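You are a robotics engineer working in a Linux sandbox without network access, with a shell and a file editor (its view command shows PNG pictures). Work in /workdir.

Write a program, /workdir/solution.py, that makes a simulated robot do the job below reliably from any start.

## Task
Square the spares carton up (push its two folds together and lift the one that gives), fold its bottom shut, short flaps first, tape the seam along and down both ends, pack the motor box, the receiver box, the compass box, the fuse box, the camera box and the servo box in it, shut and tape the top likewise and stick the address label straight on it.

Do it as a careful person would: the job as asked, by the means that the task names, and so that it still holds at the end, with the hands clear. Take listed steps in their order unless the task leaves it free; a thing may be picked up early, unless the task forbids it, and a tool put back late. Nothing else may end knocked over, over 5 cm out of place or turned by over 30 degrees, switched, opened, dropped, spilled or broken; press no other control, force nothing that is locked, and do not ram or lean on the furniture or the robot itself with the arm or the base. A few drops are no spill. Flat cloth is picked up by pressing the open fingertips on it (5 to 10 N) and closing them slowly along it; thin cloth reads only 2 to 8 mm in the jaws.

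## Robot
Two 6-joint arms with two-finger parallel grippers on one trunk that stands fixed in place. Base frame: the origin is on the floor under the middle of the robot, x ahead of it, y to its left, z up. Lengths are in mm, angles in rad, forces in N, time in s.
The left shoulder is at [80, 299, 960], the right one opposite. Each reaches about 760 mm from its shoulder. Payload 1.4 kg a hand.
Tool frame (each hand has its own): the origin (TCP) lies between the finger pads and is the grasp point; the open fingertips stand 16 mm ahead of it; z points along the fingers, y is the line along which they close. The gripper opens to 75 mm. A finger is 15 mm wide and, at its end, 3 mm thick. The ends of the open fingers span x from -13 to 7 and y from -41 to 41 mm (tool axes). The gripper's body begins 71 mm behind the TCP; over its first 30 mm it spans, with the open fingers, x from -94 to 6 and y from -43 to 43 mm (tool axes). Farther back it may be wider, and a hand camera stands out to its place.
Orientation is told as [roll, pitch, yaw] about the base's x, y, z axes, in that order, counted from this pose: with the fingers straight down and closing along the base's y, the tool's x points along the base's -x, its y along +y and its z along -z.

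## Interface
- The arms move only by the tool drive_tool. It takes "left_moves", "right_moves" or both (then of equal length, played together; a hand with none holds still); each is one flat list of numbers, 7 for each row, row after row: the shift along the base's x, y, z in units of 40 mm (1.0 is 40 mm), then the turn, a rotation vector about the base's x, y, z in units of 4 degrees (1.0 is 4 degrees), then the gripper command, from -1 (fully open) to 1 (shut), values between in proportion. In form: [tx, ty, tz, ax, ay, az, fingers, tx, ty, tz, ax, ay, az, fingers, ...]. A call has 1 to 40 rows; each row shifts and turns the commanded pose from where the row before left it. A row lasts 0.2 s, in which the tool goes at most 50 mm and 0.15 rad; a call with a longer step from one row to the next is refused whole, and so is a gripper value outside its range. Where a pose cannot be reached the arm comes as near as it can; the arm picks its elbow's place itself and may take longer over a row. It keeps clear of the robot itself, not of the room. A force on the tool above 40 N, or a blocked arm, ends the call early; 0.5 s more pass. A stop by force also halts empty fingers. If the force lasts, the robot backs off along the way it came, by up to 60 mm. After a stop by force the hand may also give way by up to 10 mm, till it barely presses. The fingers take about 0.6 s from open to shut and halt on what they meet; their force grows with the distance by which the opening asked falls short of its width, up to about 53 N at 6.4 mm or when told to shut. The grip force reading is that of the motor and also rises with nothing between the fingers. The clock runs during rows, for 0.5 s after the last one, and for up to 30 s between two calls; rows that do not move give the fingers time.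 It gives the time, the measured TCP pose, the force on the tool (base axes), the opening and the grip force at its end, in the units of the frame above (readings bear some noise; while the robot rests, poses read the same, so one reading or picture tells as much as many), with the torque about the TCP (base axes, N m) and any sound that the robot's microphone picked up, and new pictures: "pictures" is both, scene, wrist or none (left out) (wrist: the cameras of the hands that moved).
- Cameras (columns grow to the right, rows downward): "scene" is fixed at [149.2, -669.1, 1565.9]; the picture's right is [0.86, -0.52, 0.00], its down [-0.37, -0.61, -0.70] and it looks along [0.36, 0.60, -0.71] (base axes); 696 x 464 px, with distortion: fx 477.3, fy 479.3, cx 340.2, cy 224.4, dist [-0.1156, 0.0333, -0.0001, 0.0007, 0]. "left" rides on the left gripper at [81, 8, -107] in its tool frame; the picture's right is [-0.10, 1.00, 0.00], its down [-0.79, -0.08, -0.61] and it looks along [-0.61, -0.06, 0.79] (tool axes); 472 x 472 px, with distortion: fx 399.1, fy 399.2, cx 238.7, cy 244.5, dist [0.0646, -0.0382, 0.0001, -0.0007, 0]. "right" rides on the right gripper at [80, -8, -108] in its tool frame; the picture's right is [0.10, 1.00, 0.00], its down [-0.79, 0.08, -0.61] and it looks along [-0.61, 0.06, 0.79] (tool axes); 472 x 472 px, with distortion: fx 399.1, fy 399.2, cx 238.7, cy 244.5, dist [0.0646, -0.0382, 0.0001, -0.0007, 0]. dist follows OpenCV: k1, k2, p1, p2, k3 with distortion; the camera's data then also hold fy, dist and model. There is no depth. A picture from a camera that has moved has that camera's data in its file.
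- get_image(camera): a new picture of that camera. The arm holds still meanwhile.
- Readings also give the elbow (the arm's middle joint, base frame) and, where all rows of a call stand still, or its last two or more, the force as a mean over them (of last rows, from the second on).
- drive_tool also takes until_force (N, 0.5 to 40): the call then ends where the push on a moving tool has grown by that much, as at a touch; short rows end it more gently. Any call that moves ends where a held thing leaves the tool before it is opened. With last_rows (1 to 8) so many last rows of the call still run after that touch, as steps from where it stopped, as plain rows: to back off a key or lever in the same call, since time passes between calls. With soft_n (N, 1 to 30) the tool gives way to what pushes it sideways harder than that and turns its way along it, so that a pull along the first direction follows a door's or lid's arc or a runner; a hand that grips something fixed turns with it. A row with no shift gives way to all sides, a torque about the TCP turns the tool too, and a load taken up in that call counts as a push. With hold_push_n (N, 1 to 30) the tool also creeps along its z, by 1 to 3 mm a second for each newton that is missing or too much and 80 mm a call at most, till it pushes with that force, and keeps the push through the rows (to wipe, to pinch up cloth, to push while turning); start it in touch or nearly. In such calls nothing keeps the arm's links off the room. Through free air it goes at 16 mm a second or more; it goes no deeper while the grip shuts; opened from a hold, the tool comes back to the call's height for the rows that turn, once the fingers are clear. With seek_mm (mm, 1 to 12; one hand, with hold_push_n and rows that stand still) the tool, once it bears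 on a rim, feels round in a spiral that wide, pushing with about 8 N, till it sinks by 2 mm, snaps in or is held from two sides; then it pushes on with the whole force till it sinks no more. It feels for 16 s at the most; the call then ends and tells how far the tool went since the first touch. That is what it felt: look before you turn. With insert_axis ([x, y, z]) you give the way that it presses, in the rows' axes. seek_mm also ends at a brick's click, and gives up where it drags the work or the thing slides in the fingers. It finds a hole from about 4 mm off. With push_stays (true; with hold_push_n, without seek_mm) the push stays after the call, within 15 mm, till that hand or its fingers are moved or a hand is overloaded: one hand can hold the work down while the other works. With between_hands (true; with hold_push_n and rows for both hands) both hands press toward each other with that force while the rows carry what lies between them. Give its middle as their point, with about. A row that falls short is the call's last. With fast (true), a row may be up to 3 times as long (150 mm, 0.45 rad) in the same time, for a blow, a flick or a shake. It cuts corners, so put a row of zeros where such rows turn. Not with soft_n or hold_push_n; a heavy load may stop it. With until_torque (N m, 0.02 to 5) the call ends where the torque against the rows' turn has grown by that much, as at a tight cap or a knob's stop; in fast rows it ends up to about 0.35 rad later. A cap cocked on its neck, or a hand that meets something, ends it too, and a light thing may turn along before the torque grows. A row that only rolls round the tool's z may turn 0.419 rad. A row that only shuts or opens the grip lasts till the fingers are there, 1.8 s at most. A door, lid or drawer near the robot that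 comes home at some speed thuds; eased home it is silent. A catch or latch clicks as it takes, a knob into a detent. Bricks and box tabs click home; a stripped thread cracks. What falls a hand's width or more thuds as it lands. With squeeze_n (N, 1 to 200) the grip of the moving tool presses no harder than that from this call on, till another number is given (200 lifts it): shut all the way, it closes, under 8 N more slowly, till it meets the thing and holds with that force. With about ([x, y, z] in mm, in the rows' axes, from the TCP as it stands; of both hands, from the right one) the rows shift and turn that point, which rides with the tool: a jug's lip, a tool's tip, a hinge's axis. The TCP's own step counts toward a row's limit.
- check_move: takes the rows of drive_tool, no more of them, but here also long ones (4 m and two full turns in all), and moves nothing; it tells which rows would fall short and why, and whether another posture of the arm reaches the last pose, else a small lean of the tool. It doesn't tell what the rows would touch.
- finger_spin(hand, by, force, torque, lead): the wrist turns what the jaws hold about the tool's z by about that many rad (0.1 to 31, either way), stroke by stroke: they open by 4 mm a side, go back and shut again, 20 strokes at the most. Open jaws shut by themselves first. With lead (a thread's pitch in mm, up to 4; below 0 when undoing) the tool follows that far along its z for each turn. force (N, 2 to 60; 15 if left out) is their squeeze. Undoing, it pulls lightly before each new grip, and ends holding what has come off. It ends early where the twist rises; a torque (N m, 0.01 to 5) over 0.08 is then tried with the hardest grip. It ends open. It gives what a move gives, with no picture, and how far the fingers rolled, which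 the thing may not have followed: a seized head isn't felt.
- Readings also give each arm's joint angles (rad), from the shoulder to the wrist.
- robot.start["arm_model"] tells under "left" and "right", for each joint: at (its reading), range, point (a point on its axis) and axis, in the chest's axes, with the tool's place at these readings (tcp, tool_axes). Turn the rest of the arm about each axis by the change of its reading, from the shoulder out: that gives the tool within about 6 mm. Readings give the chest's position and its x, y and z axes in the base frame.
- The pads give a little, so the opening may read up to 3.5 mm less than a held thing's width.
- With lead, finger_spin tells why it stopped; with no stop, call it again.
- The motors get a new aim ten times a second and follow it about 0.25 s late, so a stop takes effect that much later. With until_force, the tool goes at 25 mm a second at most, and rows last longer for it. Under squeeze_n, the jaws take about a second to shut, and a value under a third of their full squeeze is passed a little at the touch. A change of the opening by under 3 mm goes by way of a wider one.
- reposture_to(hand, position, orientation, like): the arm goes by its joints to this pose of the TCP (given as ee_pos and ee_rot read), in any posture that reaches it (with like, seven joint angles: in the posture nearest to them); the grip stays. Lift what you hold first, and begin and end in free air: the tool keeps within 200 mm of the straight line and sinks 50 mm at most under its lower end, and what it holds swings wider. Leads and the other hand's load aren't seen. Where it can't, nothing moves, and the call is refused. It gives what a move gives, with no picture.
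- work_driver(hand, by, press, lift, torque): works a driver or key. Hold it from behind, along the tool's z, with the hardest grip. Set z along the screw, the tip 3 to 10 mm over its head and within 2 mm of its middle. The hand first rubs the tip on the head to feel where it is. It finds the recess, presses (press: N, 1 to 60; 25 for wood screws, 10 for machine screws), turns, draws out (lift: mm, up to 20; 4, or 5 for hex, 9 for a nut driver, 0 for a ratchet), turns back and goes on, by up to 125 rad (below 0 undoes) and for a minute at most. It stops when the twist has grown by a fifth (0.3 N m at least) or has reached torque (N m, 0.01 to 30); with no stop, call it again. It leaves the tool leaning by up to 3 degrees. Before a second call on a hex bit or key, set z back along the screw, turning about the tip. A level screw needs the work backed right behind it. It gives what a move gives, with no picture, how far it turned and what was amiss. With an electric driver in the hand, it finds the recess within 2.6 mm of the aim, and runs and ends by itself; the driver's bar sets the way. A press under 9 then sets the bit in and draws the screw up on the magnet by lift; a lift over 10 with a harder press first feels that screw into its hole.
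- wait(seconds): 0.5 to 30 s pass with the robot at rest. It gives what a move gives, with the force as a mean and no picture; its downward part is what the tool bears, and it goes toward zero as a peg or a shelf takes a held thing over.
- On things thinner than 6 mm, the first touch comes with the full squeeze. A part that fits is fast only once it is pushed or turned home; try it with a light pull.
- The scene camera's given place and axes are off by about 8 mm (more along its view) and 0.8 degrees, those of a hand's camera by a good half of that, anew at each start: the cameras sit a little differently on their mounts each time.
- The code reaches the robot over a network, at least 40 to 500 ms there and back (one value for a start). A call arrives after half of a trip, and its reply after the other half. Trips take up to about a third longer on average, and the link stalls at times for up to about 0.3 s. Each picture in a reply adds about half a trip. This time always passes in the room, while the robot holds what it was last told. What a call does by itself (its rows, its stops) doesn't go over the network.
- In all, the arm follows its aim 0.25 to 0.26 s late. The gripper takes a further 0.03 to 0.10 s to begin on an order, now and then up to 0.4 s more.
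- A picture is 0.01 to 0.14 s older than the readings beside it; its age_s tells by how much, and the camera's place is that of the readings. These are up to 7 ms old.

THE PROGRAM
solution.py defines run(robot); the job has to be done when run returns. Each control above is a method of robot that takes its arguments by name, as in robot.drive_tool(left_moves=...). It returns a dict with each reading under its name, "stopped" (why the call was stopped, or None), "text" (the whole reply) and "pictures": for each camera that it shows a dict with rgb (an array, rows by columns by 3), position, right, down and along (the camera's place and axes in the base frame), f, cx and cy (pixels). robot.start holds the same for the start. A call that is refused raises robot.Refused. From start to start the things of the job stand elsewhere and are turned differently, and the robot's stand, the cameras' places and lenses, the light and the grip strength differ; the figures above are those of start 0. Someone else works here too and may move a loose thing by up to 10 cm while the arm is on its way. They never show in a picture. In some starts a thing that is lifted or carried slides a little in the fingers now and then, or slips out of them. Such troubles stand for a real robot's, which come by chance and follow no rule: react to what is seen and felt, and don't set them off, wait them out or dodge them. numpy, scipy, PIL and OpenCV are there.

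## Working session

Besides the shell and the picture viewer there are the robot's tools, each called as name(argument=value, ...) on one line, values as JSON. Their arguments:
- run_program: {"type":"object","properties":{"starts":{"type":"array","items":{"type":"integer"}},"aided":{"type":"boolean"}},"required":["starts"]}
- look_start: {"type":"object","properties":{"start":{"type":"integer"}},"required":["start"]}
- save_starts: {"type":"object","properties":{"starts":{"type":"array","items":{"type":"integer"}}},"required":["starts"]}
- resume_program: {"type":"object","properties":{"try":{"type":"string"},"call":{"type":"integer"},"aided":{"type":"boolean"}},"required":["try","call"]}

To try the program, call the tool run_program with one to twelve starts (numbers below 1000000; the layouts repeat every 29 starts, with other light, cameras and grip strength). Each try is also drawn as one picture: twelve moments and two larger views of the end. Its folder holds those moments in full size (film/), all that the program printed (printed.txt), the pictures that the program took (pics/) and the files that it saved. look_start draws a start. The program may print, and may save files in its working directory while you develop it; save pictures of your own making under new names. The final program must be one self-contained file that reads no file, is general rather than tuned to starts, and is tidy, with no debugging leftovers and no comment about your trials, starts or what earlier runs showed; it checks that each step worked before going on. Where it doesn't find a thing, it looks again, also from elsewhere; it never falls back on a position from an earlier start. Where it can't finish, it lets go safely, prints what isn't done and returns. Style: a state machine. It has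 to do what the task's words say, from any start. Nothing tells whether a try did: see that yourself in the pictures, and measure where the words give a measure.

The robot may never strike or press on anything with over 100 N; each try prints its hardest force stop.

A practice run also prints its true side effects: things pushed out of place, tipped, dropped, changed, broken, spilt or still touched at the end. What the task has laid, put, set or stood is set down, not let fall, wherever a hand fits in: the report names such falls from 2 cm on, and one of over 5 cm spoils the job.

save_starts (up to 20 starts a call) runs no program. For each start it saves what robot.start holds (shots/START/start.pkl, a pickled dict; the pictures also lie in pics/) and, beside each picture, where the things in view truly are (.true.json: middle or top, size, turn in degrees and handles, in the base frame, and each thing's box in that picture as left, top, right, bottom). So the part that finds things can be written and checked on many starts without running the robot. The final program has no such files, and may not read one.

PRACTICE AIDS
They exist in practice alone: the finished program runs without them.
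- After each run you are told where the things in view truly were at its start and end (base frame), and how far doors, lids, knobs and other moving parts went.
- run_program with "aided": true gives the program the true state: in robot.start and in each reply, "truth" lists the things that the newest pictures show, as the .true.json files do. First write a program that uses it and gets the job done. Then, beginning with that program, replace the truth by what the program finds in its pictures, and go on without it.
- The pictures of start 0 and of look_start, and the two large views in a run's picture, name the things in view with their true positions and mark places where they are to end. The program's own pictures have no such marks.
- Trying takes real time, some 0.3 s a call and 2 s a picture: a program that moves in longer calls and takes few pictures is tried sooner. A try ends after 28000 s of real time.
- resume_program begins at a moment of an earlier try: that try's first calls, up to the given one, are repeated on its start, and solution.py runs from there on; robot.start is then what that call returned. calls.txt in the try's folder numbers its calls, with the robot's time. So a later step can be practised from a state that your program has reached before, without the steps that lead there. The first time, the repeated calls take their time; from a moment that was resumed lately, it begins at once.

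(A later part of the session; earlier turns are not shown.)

```bash
cd /workdir && ls && ls dev src runs && wc -l src/*.py dev/*.py && cat src/a_core.py
```

```text
dev
pics
runs
shots
solution.py
src
start0
v
dev:
__pycache__
base.py
cart.py
dry.py
dv.py
fitk.py
gun.py
kin.py
lg
mont.py
opt.py
sh.py
t1.py
t2.py
t3.py
x1.py

runs:
003_start0
004_start0
005_start0
006_start0
007_start0
008_start0
009_start0
010_start0
011_start0
012_start0
013_start0
014_start0
015_start0
016_start0
017_start0
018_start0
019_start0
020_start0
021_start0
022_start0
023_start0
024_start0
025_start0
026_start0
027_start0
028_start0
029_start0
030_start1
030_start4
030_start7
030_start8

src:
__pycache__
a_core.py
b_things.py
  393 src/a_core.py
   36 src/b_things.py
  200 dev/base.py
   31 dev/cart.py
    8 dev/dry.py
   73 dev/dv.py
   20 dev/fitk.py
   27 dev/gun.py
   35 dev/kin.py
   15 dev/mont.py
   26 dev/opt.py
   10 dev/sh.py
   22 dev/t1.py
   14 dev/t2.py
   25 dev/t3.py
   26 dev/x1.py
  961 total
"""Erects, packs, tapes and labels the spares carton with two soft arms. Lengths in mm, forces in N."""
from dataclasses import dataclass, field, replace

import cv2
import numpy as np
from numpy import cos, sin, radians as rad
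from numpy.linalg import norm
from scipy.ndimage import map_coordinates
from scipy.optimize import least_squares
from scipy.spatial.transform import Rotation

# ---------------------------------------------------------------- geometry

X, Y, Z = np.eye(3)
SIDE = {'left': 1.0, 'right': -1.0}
OTHER = {'left': 'right', 'right': 'left'}
TABLE = 740.0


class Trouble(Exception):
    """A step did not work out."""


def vec(*values):
    return np.array(values, float)


def unit(v):
    return np.asarray(v, float) / norm(v)


def turn(rotvec):
    return Rotation.from_rotvec(rotvec).as_matrix()


def turn_of(matrix):
    return Rotation.from_matrix(matrix).as_rotvec()


def heading(degrees):
    return vec(cos(rad(degrees)), sin(rad(degrees)), 0)


def bearing(v):
    return np.degrees(np.arctan2(v[1], v[0]))


def wrap(degrees, period=360):
    return (degrees + period / 2) % period - period / 2


def swing(start, toward, degrees):
    """The direction `start` turned by so many degrees toward the perpendicular direction `toward`."""
    return start * cos(rad(degrees)) + toward * sin(rad(degrees))


def frame(z, x):
    z = unit(z)
    x = unit(x - z * (x @ z))
    return np.column_stack([x, np.cross(z, x), z])


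def pointing(course, dip, roll=0.0):
    """Tool axes with the fingers along a bearing and dipped below level; without roll the camera hangs underneath."""
    z, x = (swing(heading(course), -Z, dip + more) for more in (0, 90))
    return frame(z, swing(x, np.cross(z, x), roll))


def about(axis, angles):
    """Rotation matrices about a coordinate axis, for an array of angles."""
    i, j = (axis + 1) % 3, (axis + 2) % 3
    out = np.zeros(np.shape(angles) + (3, 3))
    out[..., axis, axis] = 1
    out[..., i, i] = out[..., j, j] = cos(angles)
    out[..., j, i] = sin(angles)
    out[..., i, j] = -sin(angles)
    return out


@dataclass
class Block:
    """A cuboid: its middle, its axes as columns and its half sizes."""
    middle: np.ndarray
    axes: np.ndarray
    half: np.ndarray

    def distance(self, points):
        over = abs((points - self.middle) @ self.axes) - self.half
        return norm(np.maximum(over, 0), axis=-1) + np.minimum(over.max(-1), 0)


# ---------------------------------------------------------------- the arms

JOINT_LOW = vec(-2.55, -1.536, 0.035, -1.536, -1.536, -2.059)
JOINT_HIGH = vec(2.55, 2.059, 3.054, 1.536, 1.536, 2.059)
STIFFNESS = vec(80, 80, 80, 10, 10, 10) * 1000
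FLANGE = np.array([[0, 0, 1], [0, 1, 0], [-1, 0, 0.]])
FINGERS_DOWN = np.diag([-1.0, 1.0, -1.0])
TIP = vec(-3, 0, 16)
PLINTH = Block(vec(-60, 0, 800), np.eye(3), vec(195, 420, 95))
FINGER_BALLS = [(x, y, z, r) for z, y, r, xs in [(12, 1, 4, (-9, 3)), (-4, 2, 6, (-16, -7, 1)), (-22, 4, 8, (-25, -13, -1)),
                                                 (-42, 7, 11, (-38, -21, -4)), (-63, 13, 14, (-80, -55, -31, -7))] for x in xs]


def links(side, q):
    """Places and axes of the shoulder, elbow, both wrist joints and the tool, for one or many postures."""
    q = np.moveaxis(np.asarray(q, float), -1, 0)
    base = about(2, q[0])
    upper = base @ about(1, q[1])
    fore = upper @ about(1, q[2] - np.pi / 2)
    wrist = fore @ about(1, q[3])
    hand = wrist @ about(2, q[4]) @ about(0, q[5])
    axes = [upper, fore, wrist, hand, hand @ FLANGE]
    places = [vec(60, 300 * SIDE[side], 960) + base @ vec(20, 0, 0)]
    for matrix, step in zip(axes, [(0, 0, 264), (245, 0, 60), (74, 0, 0), (166.35, 0, -44)]):
        places.append(places[-1] + matrix @ vec(*step))
    return places, axes


def tool_pose(side, q):
    places, axes = links(side, q)
    return places[-1], axes[-1]


def posture(side, place, axes):
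    """The joint angles for a tool pose, and the margin to the arm's limits (below zero: out of reach)."""
    w = place - 166.35 * axes[:, 2] - 44 * axes[:, 0] - vec(60, 300 * SIDE[side], 960)
    yaw = np.arctan2(w[1], w[0])
    m = about(2, -yaw) @ axes @ FLANGE.T
    pitch = (np.arctan2(-m[2, 0], m[0, 0]) + 2) % (2 * np.pi) - 2
    r, z = np.hypot(w[0], w[1]) - 20 - 74 * cos(pitch), w[2] + 74 * sin(pitch)
    upper, fore, reach = 264.0, np.hypot(245, 60), np.hypot(r, z)
    bend = np.arccos(np.clip((reach ** 2 - upper ** 2 - fore ** 2) / (2 * upper * fore), -1, 1))
    shoulder = np.arctan2(r, z) - np.arctan2(fore * sin(bend), upper + fore * cos(bend))
    elbow = bend + np.arctan2(60, 245)
    q = vec(yaw, shoulder, elbow, pitch - shoulder - elbow + np.pi / 2,
            np.arcsin(np.clip(m[1, 0], -1, 1)), np.arctan2(-m[1, 2], m[1, 1]))
    return q, min((q - JOINT_LOW).min(), (JOINT_HIGH - q).min(), (upper + fore - reach - 4) / 100)


def joint_torques(side, q, point, force):
    """What the joints must give for a force that is exerted at a point of the tool frame."""
    places, axes = links(side, q)
    pivots = np.array([vec(60, 300 * SIDE[side], 960), *places[:4], places[3]])
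    shafts = np.array([Z, *[axes[0][:, 1]] * 3, axes[2][:, 2], axes[3][:, 0]])
    return np.cross(shafts, places[-1] + axes[-1] @ point - pivots) @ force


def arm_balls(side, q, opening, extra=()):
    """Balls (middles, radii) that cover the arm, and what it holds, in each of the postures q."""
    hand = [(x, s * (opening / 2 + y), z, r) for x, y, z, r in FINGER_BALLS for s in (1, -1)]
    hand += [(x, y, -85, 16) for x in (-78, -44, -10) for y in (-28, 28)]
    hand += [(-44, 0, z, 31) for z in (-110, -145, -180)]
    hand += [(x, 8 * SIDE[side], -112, r) for x, r in [(5, 7), (25, 7), (45, 7), (65, 7), (86, 18)]]
    groups = [[(0, 0, z, r) for z, r in [(0, 52), (90, 34), (140, 34), (190, 34), (264, 52)]],
              [(x, 0, 60, r) for x, r in [(35, 42), (95, 30), (140, 30), (185, 30), (245, 44)]],
              [(40, 0, 45, 30), (74, 0, 65, 36)], [], hand + list(extra)]
    groups = [np.reshape(group, (-1, 4)) for group in groups]
    middles = [place[:, None] + group[:, :3] @ matrix.swapaxes(1, 2)
               for place, matrix, group in zip(*links(side, np.atleast_2d(q)), groups)]
    return np.concatenate(middles, 1), np.concatenate(groups)[:, 3]


@dataclass
class Aim:
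    """Where a tool is to be, how far it is open, and the force that it is to exert at a point of its frame."""
    place: np.ndarray
    axes: np.ndarray
    opening: float = 0.0
    force: np.ndarray = field(default_factory=lambda: np.zeros(3))
    point: np.ndarray = field(default_factory=lambda: TIP)

    @staticmethod
    def at(spot, axes, opening=0.0, force=(0, 0, 0), point=TIP):
        return Aim(spot - axes @ point, axes, opening, vec(*force), point)

    @property
    def spot(self):
        return self.place + self.axes @ self.point

    def shifted(self, by):
        return replace(self, place=self.place + by, force=np.zeros(3))

    def backed(self, distance):
        return self.shifted(-distance * self.axes[:, 2])

    def opened(self, opening):
        return replace(self, opening=opening)

    def pushing(self, force):
        return replace(self, force=force)

    def toward(self, goal, share):
        axes = turn(turn_of(goal.axes @ self.axes.T) * share) @ self.axes
        start = self.place + self.axes @ goal.point
        return Aim.at(start + (goal.spot - start) * share, axes, goal.opening,
                      self.force + (goal.force - self.force) * share, goal.point)


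@dataclass
class Load:
    """What a hand holds: its weight, its centre of mass and balls that cover it, in the tool frame."""
    weight: float = 0.0
    middle: np.ndarray = field(default_factory=lambda: np.zeros(3))
    balls: tuple = ()


class Arm:
    """One arm: its readings, what it was last told, and how far its true joints lie from the readings."""

    def __init__(self, side, reply):
        self.side = side
        self.offsets = np.zeros(6)
        self.load = Load()
        self.read(reply)
        self.adopt_reading()

    def read(self, reply):
        a, s = reply[self.side + '_joint angles'], -SIDE[self.side]
        self.joints = vec(s * a[0], a[1], a[3], a[4], -s * (a[5] - np.pi / 2), s * a[6])
        self.read_pose = (vec(*reply[self.side + '_ee_pos']),
                          Rotation.from_euler('xyz', reply[self.side + '_ee_rot']).as_matrix() @ FINGERS_DOWN)
        self.force = vec(*reply[self.side + '_ft_force'])
        self.width = reply[self.side + '_width']
        self.squeeze = reply[self.side + '_grip_force']

    def adopt_reading(self):
        self.told = self.read_pose
        self.aim = self.now()

    def now(self):
        return self.aim_of(self.joints + self.offsets, 0.0 if self.squeeze > 3 else self.width)

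    def aim_of(self, q, opening):
        return Aim(*tool_pose(self.side, q), opening)

    def posture(self, aim):
        return posture(self.side, aim.place, aim.axes)[0]

    def motors(self, aim):
        """The joint command with which the soft arm rests at the aim, and its margin to the limits."""
        q, margin = posture(self.side, aim.place, aim.axes)
        give = np.zeros(6)
        for point, force in [(aim.point, aim.force), (self.load.middle, self.load.weight * Z)]:
            if force.any():
                give += joint_torques(self.side, q, point, force) / STIFFNESS
        q = q - self.offsets + give
        return q, min(margin, (q - JOINT_LOW).min(), (JOINT_HIGH - q).min(), q[2] - 0.45)

    def margin(self, *aims):
        return min(self.motors(aim)[1] for aim in aims)

    def eased(self, aim, most=45, margin=0.04):
        """The aim, pitched about its spot by as little as brings it within reach."""
        axis = np.cross(Z, heading(np.degrees(self.posture(aim)[0])))
        for degrees in sorted(range(-most, most + 1), key=abs):
            tried = Aim.at(aim.spot, turn(axis * rad(degrees)) @ aim.axes, aim.opening, aim.force, aim.point)
            if self.margin(tried) >= margin:
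                return tried
        return aim

    def balls(self, q, opening):
        return arm_balls(self.side, q, opening, self.load.balls)


class Mover:
    """Drives both arms along straight lines or along planned ways round the things on the table."""

    def __init__(self, robot):
        self.robot = robot
        self.arms = {side: Arm(side, robot.start) for side in SIDE}
        self.left, self.right = self.arms['left'], self.arms['right']
        self.random = np.random.default_rng(0)
        self.heard = ''

    def obstacles(self):
        return [PLINTH]

    def send(self, **arguments):
        reply = self.robot.drive_tool(**arguments)
        for arm in self.arms.values():
            arm.read(reply)
        self.heard += reply['text']
        return reply

    def play(self, rows, **options):
        """Sends rows of aims (one dict by side for each row), forty to a call."""
        for first in range(0, len(rows), 40):
            moves = {}
            for row in rows[first:first + 40]:
                for side, aim in row.items():
                    arm = self.arms[side]
                    q = np.clip(arm.motors(aim)[0], JOINT_LOW + vec(0, 0, 0.4, 0, 0, 0) + 0.005, JOINT_HIGH - 0.005)
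                    place, axes = tool_pose(side, q)
                    step = [*(place - arm.told[0]) / 40, *turn_of(axes @ arm.told[1].T) / rad(4), 1 - aim.opening / 37.5]
                    moves.setdefault(side + '_moves', []).extend(map(float, step))
                    arm.told, arm.aim = (place, axes), aim
            reply = self.send(**moves, **options)
            if reply['stopped'] or 'out of reach' in reply['text']:
                for side in rows[0]:
                    self.arms[side].adopt_reading()
                raise Trouble('a move ended early: ' + str(reply['stopped'] or 'out of reach'))

    def rows_for(self, side, start, goal, speed):
        """How many rows a hand needs from one aim to the next, as a real number."""
        arm = self.arms[side]
        places, axes = tool_pose(side, [arm.motors(start.toward(goal, share))[0] for share in np.linspace(0, 1, 5)])
        shift = norm(np.diff(places, axis=0), axis=1).max()
        angle = norm(turn_of(axes[1:] @ axes[:-1].swapaxes(1, 2)), axis=1).max()
        return 4 * max(shift / (speed * 0.2), angle / min(0.125, 0.04 + speed / 1800))

    def move(self, speed=120, rest=0, squeeze=None, **ways):
        """Moves hands straight from aim to aim; two ways of equal length keep in step at every aim."""
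        ways = {side: [self.arms[side].aim, *(way if isinstance(way, list) else [way])] for side, way in ways.items()}
        costs = {side: np.array([self.rows_for(side, a, b, speed) + 1e-3 for a, b in zip(way, way[1:])])
                 for side, way in ways.items()}
        if len({len(way) for way in ways.values()}) == 1:
            costs = dict.fromkeys(ways, np.max(list(costs.values()), 0))
        count = int(max(cost.sum() for cost in costs.values())) + 1
        rows = [{} for _ in range(count)]
        for side, way in ways.items():
            marks = np.r_[0, np.cumsum(costs[side])]
            for row, t in zip(rows, np.interp(np.arange(1, count + 1) / count, marks / marks[-1], range(len(way)))):
                i = min(int(t), len(way) - 2)
                row[side] = way[i].toward(way[i + 1], t - i)
        self.play(rows + rows[-1:] * rest, **({'squeeze_n': squeeze} if squeeze else {}))

    def fingers(self, side, opening, rest=2):
        self.move(rest=rest, **{side: self.arms[side].aim.opened(opening)})

    def gaps(self, side, q, opening, blocks, other=None):
        """For each posture and each ball of an arm, its distance from the table, the blocks and the other arm."""
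        middles, radii = self.arms[side].balls(q, opening)
        gap = middles[..., 2] - TABLE
        for block in blocks:
            gap = np.minimum(gap, block.distance(middles))
        partner = self.arms[OTHER[side]]
        other = other or partner.aim
        theirs, sizes = partner.balls(partner.posture(other), other.opening)
        squares = (middles ** 2).sum(-1)[..., None] - 2 * middles @ theirs[0].T + (theirs[0] ** 2).sum(-1)
        return (np.minimum(gap, (np.sqrt(abs(squares)) - sizes - 12).min(-1)) - radii)[:, 1:]

    def clearance(self, side, aim, blocks=None, other=None):
        blocks = self.obstacles() if blocks is None else blocks
        return self.gaps(side, self.arms[side].posture(aim), aim.opening, blocks, other).min()

    def plan(self, side, goal, room=28.0):
        """A way in joint space to the goal that keeps clear of everything known: two random trees, then short cuts."""
        arm, blocks = self.arms[side], self.obstacles()
        low, high = np.maximum(JOINT_LOW + 0.1, vec(-1.4, -0.7, 0.7, -9, -9, -9)), np.minimum(JOINT_HIGH - 0.1, vec(1.4, 1.3, 9, 9, 9, 9))
        ends = np.array([arm.posture(arm.aim), arm.posture(goal)])
        scale = vec(450, 450, 400, 260, 200, 130 + 120 * (arm.load.weight > 2))
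        at_ends = self.gaps(side, ends, goal.opening, blocks)

        def free(a, b):
            q = np.linspace(a, b, int(norm((b - a) * scale) / 14) + 2)
            from_ends = norm((q[:, None] - ends) * scale, axis=-1)
            needed = np.minimum(room, (at_ends - 1.5 + 0.12 * from_ends[..., None]).min(1))
            return all((self.gaps(side, q[k::3], goal.opening, blocks) >= needed[k::3]).all() for k in range(min(3, len(q))))

        way = list(ends) if free(*ends) else None
        trees = [[[ends[0]]], [[ends[1]]]]
        for attempt in range(1500 if way is None else 0):
            centre = ends[0] + (ends[1] - ends[0]) * self.random.choice([0, 1, self.random.random()])
            spread = self.random.uniform(15, 90 + attempt / 2)
            q = np.clip(centre + spread * (self.random.normal(size=6) - vec(0, 0.6, 0.4, 0, 0, 0)) / scale, low, high)
            reached = []
            for tree in trees:
                branch = min(tree, key=lambda path: norm((path[-1] - q) * scale))
                if free(branch[-1], q):
                    tree.append(branch + [q])
                    reached.append(branch)
            if len(reached) == 2:
                way = reached[0] + [q] + reached[1][::-1]
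                break
        if way is None:
            raise Trouble(f'no free way for the {side} arm')
        for _ in range(40):
            if len(way) > 2:
                i, j = sorted(self.random.choice(len(way) - 1, 2, replace=False))
                a, b = (way[k] + (way[k + 1] - way[k]) * self.random.choice([end, self.random.random()]) for k, end in [(i, 0), (j, 1)])
                if free(a, b):
                    way = way[:i + 1] + [a, b] + way[j + 1:]
                    way = way[:1] + [q for before, q in zip(way, way[1:]) if norm(q - before) > 1e-9]
        steps = [q for a, b in zip(way, way[1:]) for q in np.linspace(a, b, int(norm((b - a) * scale) / 45) + 2)[1:]]
        return [arm.aim_of(q, goal.opening) for q in steps[:-1]] + [goal]

    def travel(self, **goals):
        """Takes the hands through free air to their goals, one after the other."""
        for side, goal in goals.items():
            if self.arms[side].margin(goal) < 0:
                raise Trouble(f'a place is out of reach of the {side} arm')
            self.move(speed=200, **{side: self.plan(side, goal)})
```

```bash
cd /workdir && cat src/b_things.py dev/dv.py dev/x1.py && cat solution.py
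```

```text
from a_core import *  # build: skip


# ---------------------------------------------------------------- the things

WALLS = ('front', 'right', 'back', 'left')
FLAP, CARD = 80.0, 3.0


@dataclass
class Carton:
    """The carton's middle, its axes (along the front wall, bottom to top, front to back) and its angles in degrees."""
    middle: np.ndarray
    axes: np.ndarray
    shear: float = 90.0
    flaps: dict = field(default_factory=dict)

    def wall(self, name):
        """Middle of a wall's inner face, its outward normal, its half length and its half height."""
        u, _, w = self.axes.T
        side, normal = swing(u, w, self.shear), swing(u, w, self.shear - 90)
        shift, out = {'front': (-80 * side, -w), 'back': (80 * side, w), 'left': (-110 * u, -normal), 'right': (110 * u, normal)}[name]
        return (self.middle + shift, out, *((110, 50.5) if name in ('front', 'back') else (80, 47)))

    def panels(self):
        """The walls by name and the flaps by (wall, end), where the end is -1 for the bottom and 1 for the top."""
        up, found = self.axes[:, 1], {}
        for name in WALLS:
            middle, out, length, height = self.wall(name)
            along = np.cross(up, out)
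            found[name] = Block(middle + out * CARD / 2, np.column_stack([along, up, out]), vec(length, height, CARD / 2))
            for end in (-1, 1):
                reach = swing(up * end, -out, self.flaps.get((name, end), 0))
                found[name, end] = Block(middle + out * CARD / 2 + up * end * height + reach * FLAP / 2,
                                         np.column_stack([along, reach, np.cross(along, reach)]), vec(length - 3, FLAP / 2, CARD / 2))
        return found
"""development wrapper: logging, truth, dry runs"""
import sys,os,glob,pickle,builtins,time
sys.path[:0]=['/workdir/src','/workdir/dev']
import numpy as np, cv2
np.set_printoptions(precision=2, suppress=True, linewidth=200)
from cart import true_carton
from base import print, Cam
from a_core import *
DRY='/runs/' not in os.getcwd()
I=lambda v:'['+' '.join(f'{x:.0f}' for x in v)+']'
class Dev:
    def boot(s,run=None):
        s.n=0; s.log=[]; s.truth={}; s.watch=[]; s.clock=s.robot.start['clock']; s.extra=None
        if run:
            L=pickle.load(open(glob.glob(f'/workdir/runs/{run}*/log.pkl')[0],'rb'))
            r=min([r for r in L if 'clock' in r],key=lambda r:abs(r['clock']-s.clock)+sum(norm(vec(*r[h+'_ee_pos'])-s.robot.start[h+'_ee_pos']) for h in SIDE)/3)
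            s.n=r['n']; s.log=[x for x in L if x['n']<=s.n]; print('resumed',s.n,r['clock'],s.clock)
            for x in s.log:
                for t in x.get('truth') or []: s.truth[t['name'].replace('spares carton','C')]=dict(t,n=x['n'])
            for h,a in s.arms.items():
                a.told=r['cmd'][h]
                if 'aim' in r: a.aim=Aim(**r['aim'][h]); a.load=Load(**r['load'][h]); a.offsets=r['offsets'][h]
                else: a.aim=Aim(*a.told,37.5*(1-r['grip'][h]))
            s.saved=r.get('saved')
            cl=[l.split() for l in open(glob.glob(f'/workdir/runs/{run}*/calls.txt')[0]) if l[0].isdigit()]
            s.n=max(int(c[0]) for c in cl if float(c[1])<=s.clock+.05)
            for x in s.log: x['n']=min(x['n'],s.n)
        s.keep(s.robot.start)
        return s
    def keep(s,r):
        for t in r.get('truth') or []: s.truth[t['name'].replace('spares carton','C')]=dict(t,n=s.n)
        s.clock=r.get('clock',s.clock)
        if DRY: return
        s.log.append(dict({k:v for k,v in r.items() if k!='pictures'},n=s.n,cmd={h:a.told for h,a in s.arms.items()},aim={h:dict(vars(a.aim)) for h,a in s.arms.items()},load={h:dict(vars(a.load)) for h,a in s.arms.items()},offsets={h:a.offsets for h,a in s.arms.items()},
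             joints={h:a.joints for h,a in s.arms.items()},widths={h:a.width for h,a in s.arms.items()},pictures={c:{k:v for k,v in P.items() if k!='rgb'} for c,P in (r.get('pictures') or {}).items()}))
        for c,P in (r.get('pictures') or {}).items(): cv2.imwrite(f'p{s.n:03d}_{c}.png',np.ascontiguousarray(P['rgb'][:,:,::-1]))
        pickle.dump(s.log,open('log.pkl','wb'))
    def angles(s):
        o=[]
        for k,t in s.truth.items():
            if t['n']!=s.n: continue
            if 'now' in t:
                if 'wall' in k: o.append(f"th={180-t['now'] if 'back' in k else t['now']:.0f}")
                elif abs(t['now'])>2: o.append(''.join(w[0] for w in k.split()[1:3])+f"={t['now']:.0f}")
            elif k in s.watch: o.append(f"{k}:{I(t.get('centre',t.get('top')))} y{t['yaw']:.0f} t{t.get('tilt')}")
        return ' '.join(sorted(set(o)))
    def send(s,**a):
        r=super().send(**a); s.n+=1; s.keep(r)
        out=f"#{s.n} t={r['clock']:.0f}"
        for h,arm in s.arms.items():
            if h+'_moves' in a:
                now=arm.now(); sp=now.place+now.axes@arm.aim.point
                out+=f" {h[0].upper()}{I(sp)} e{I(sp-arm.aim.spot)} r{np.degrees(norm(turn_of(now.axes@arm.aim.axes.T))):.0f} F{I(arm.force+arm.load.weight*Z)} w{arm.width:.0f}"
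        ex=[l for l in r['text'].split('\n') if not l.startswith(('clock','left_','right_','chest','left joints','right joints'))]
        if not DRY: print(out,'|',s.angles(),' '.join(ex)[:200],s.extra() if s.extra else '')
        return r
    def play(s,rows,**o):
        for h in rows[0]:
            m=[s.arms[h].margin(r[h]) for r in rows]; i=int(np.argmin(m))
            if m[i]<0: print(f'  !! #{s.n+1} {h} limit {m[i]:.2f} row {i}/{len(rows)}',I(rows[i][h].spot),s.arms[h].motors(rows[i][h])[0])
            g=np.array([s.gaps(h,s.arms[h].posture(r[h]),r[h].opening,s.obstacles(),r.get(OTHER[h]))[0] for r in rows]); g[:,11:21]+=10
            i,j=np.unravel_index(g.argmin(),g.shape)
            if g[i,j]<2: print(f'  .. #{s.n+1} {h} gap {g[i,j]:.0f} row {i}/{len(rows)}',[n for n,k in [('upper',4),('fore',9),('wrist',11),('tip',21),('finger',33),('fbase',41),('body',47),('motor',50),('rod',54),('cam',55),('load',999)] if j<k][0],j)
        super().play(rows,**o)
    def pic(s,*cams):
        for c in cams:
            r=s.robot.get_image(camera=c); s.n+=1; s.keep(r)
            if not DRY: print(f'#{s.n} pic {c} |',s.angles())
        return r
    def true_carton(s,back=1):
        r=None if DRY else true_carton([t for t in s.truth.values() if t['n']>=s.n-back])
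        if r: print('   carton',I(r[0]),'u',r[1][:,0],'v',r[1][:,1],'th',round(np.degrees(r[2])))
        return r
from dv import *
from b_things import *
GUN_BALLS=[(0,0,z,14) for z in (-14,14)]+[(-11,16,z,9) for z in (-18,0,18)]+[(-45,20,z,18) for z in (-14,12)]+[(-104+28*cos(a),59+28*sin(a),0,32) for a in np.arange(6)*np.pi/3]+[(x,33,0,19) for x in range(-170,-290,-22)]
def grasp(th,gx,rev):
    return vec(gx,33,0),frame(swing(-Z,X,th),X if rev else -X)
def gun_load(gp,gR): return Load(4.6,gR.T@(vec(-122,42,0)-gp),[(*(gR.T@(vec(*b[:3])-gp)),b[3]) for b in GUN_BALLS])
class B(Dev,Mover):
    gun=[Block(vec(552,-271,769),turn(Z*rad(10)),vec(153,62,29))]
    def obstacles(s): return [PLINTH,*s.C.panels().values(),*s.gun,Block(vec(419,287,752),np.eye(3),vec(35,35,12)),Block(vec(545,-467,777),turn(Z*rad(-121)),vec(60,72,38))]
    def look(s,*c):
        s.pic('scene',*c); r=s.true_carton(len(c))
        if r: s.C=replace(s.C,middle=r[0],axes=r[1],shear=np.degrees(r[2]))
    def work(s):
        d=-s.C.axes[:,0]*vec(1,1,0); return s.C.middle+Z*50.5,d,np.cross(d,Z)
    def fetch(b):
        GR=turn(Z*rad(10)); Gp=vec(552,-271,769)+GR@vec(141,-50,0)
        gp,gR=grasp(20,-205,0); a=Aim(Gp+GR@gp-2*Z,GR@gR,60); b.travel(right=a.backed(70)); b.gun=[]
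        b.move(right=a,speed=80); b.fingers('right',0,3); b.right.load=gun_load(gp,gR); a=a.opened(0)
        T=turn(Z*rad(65)); a2=Aim(a.place+vec(-70,-70,0),T@a.axes)
        b.move(right=[a.shifted(30*Z),a2.shifted(30*Z),a2],speed=80); b.right.load=Load(); b.move(right=a2); b.fingers('right',60); b.move(right=a2.opened(60).backed(70))
        Gp,GR=a2.place+T@(Gp-a.place),T@GR; b.gun=[Block(Gp-GR@vec(141,-50,0),GR,vec(153,62,29))]
        gp,gR=grasp(20,-180,1); a=Aim(Gp+GR@gp-2*Z,GR@gR,60); b.travel(right=a.backed(70)); b.gun=[]
        b.move(right=a,speed=80); b.fingers('right',0,3); b.right.load=gun_load(gp,gR); b.move(right=a.opened(0).shifted(80*Z))
    def roller(b,s,z,be,F=(0,0)):
        o,d,f=b.work(); gp,gR=grasp(20,-191,1); gx=swing(-d,-Z,be); GR=np.c_[gx,np.cross(-f,gx),-f]
        return Aim.at(o+d*s+Z*z,GR@gR,0,d*F[0]+Z*F[1],-gR.T@gp)
import sys; sys.path.insert(0,'/workdir/dev')
from dv import *
class B(Dev,Mover):
    def obstacles(s): return [PLINTH,Block(vec(500,0,770),np.eye(3),vec(500,900,50)),Block(vec(800,0,900),np.eye(3),vec(200,500,200))]
def run(robot):
    b=B(robot).boot(); rng=np.random.default_rng(1)
    home={h:Aim.at(vec(300,SIDE[h]*430,960),pointing(SIDE[h]*20,75),75) for h in SIDE}
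    b.travel(right=home['right']); b.pic('scene')
    for h in ('left','right'):
        arm=b.arms[h]; P=[]
        while len(P)<14:
            tg=vec(rng.uniform(400,550),rng.uniform(100,380) if h=='left' else rng.uniform(-50,180),750)
            R=pointing(bearing(tg-vec(60,300*SIDE[h],0))+rng.uniform(-70,70),rng.uniform(45,115),rng.uniform(-80,80))
            dr=R@unit(vec(-.3,0,.95)); cam=tg-dr*rng.uniform(280,400); a=Aim(cam-R@vec(81,0,-107),R,[75,0][len(P)%4==0])
            if arm.margin(a)>.15 and b.clearance(h,a)>25: P.append(a)
        q=arm.posture(arm.aim)
        while P:
            a=min(P,key=lambda a:norm(arm.posture(a)-q)); P=[p for p in P if p is not a]; q=arm.posture(a)
            b.travel(**{h:a}); b.move(rest=1,**{h:a}); b.pic(h)
            if len(P)%2==0: b.pic('scene')
        b.travel(**{h:home[h]})
```

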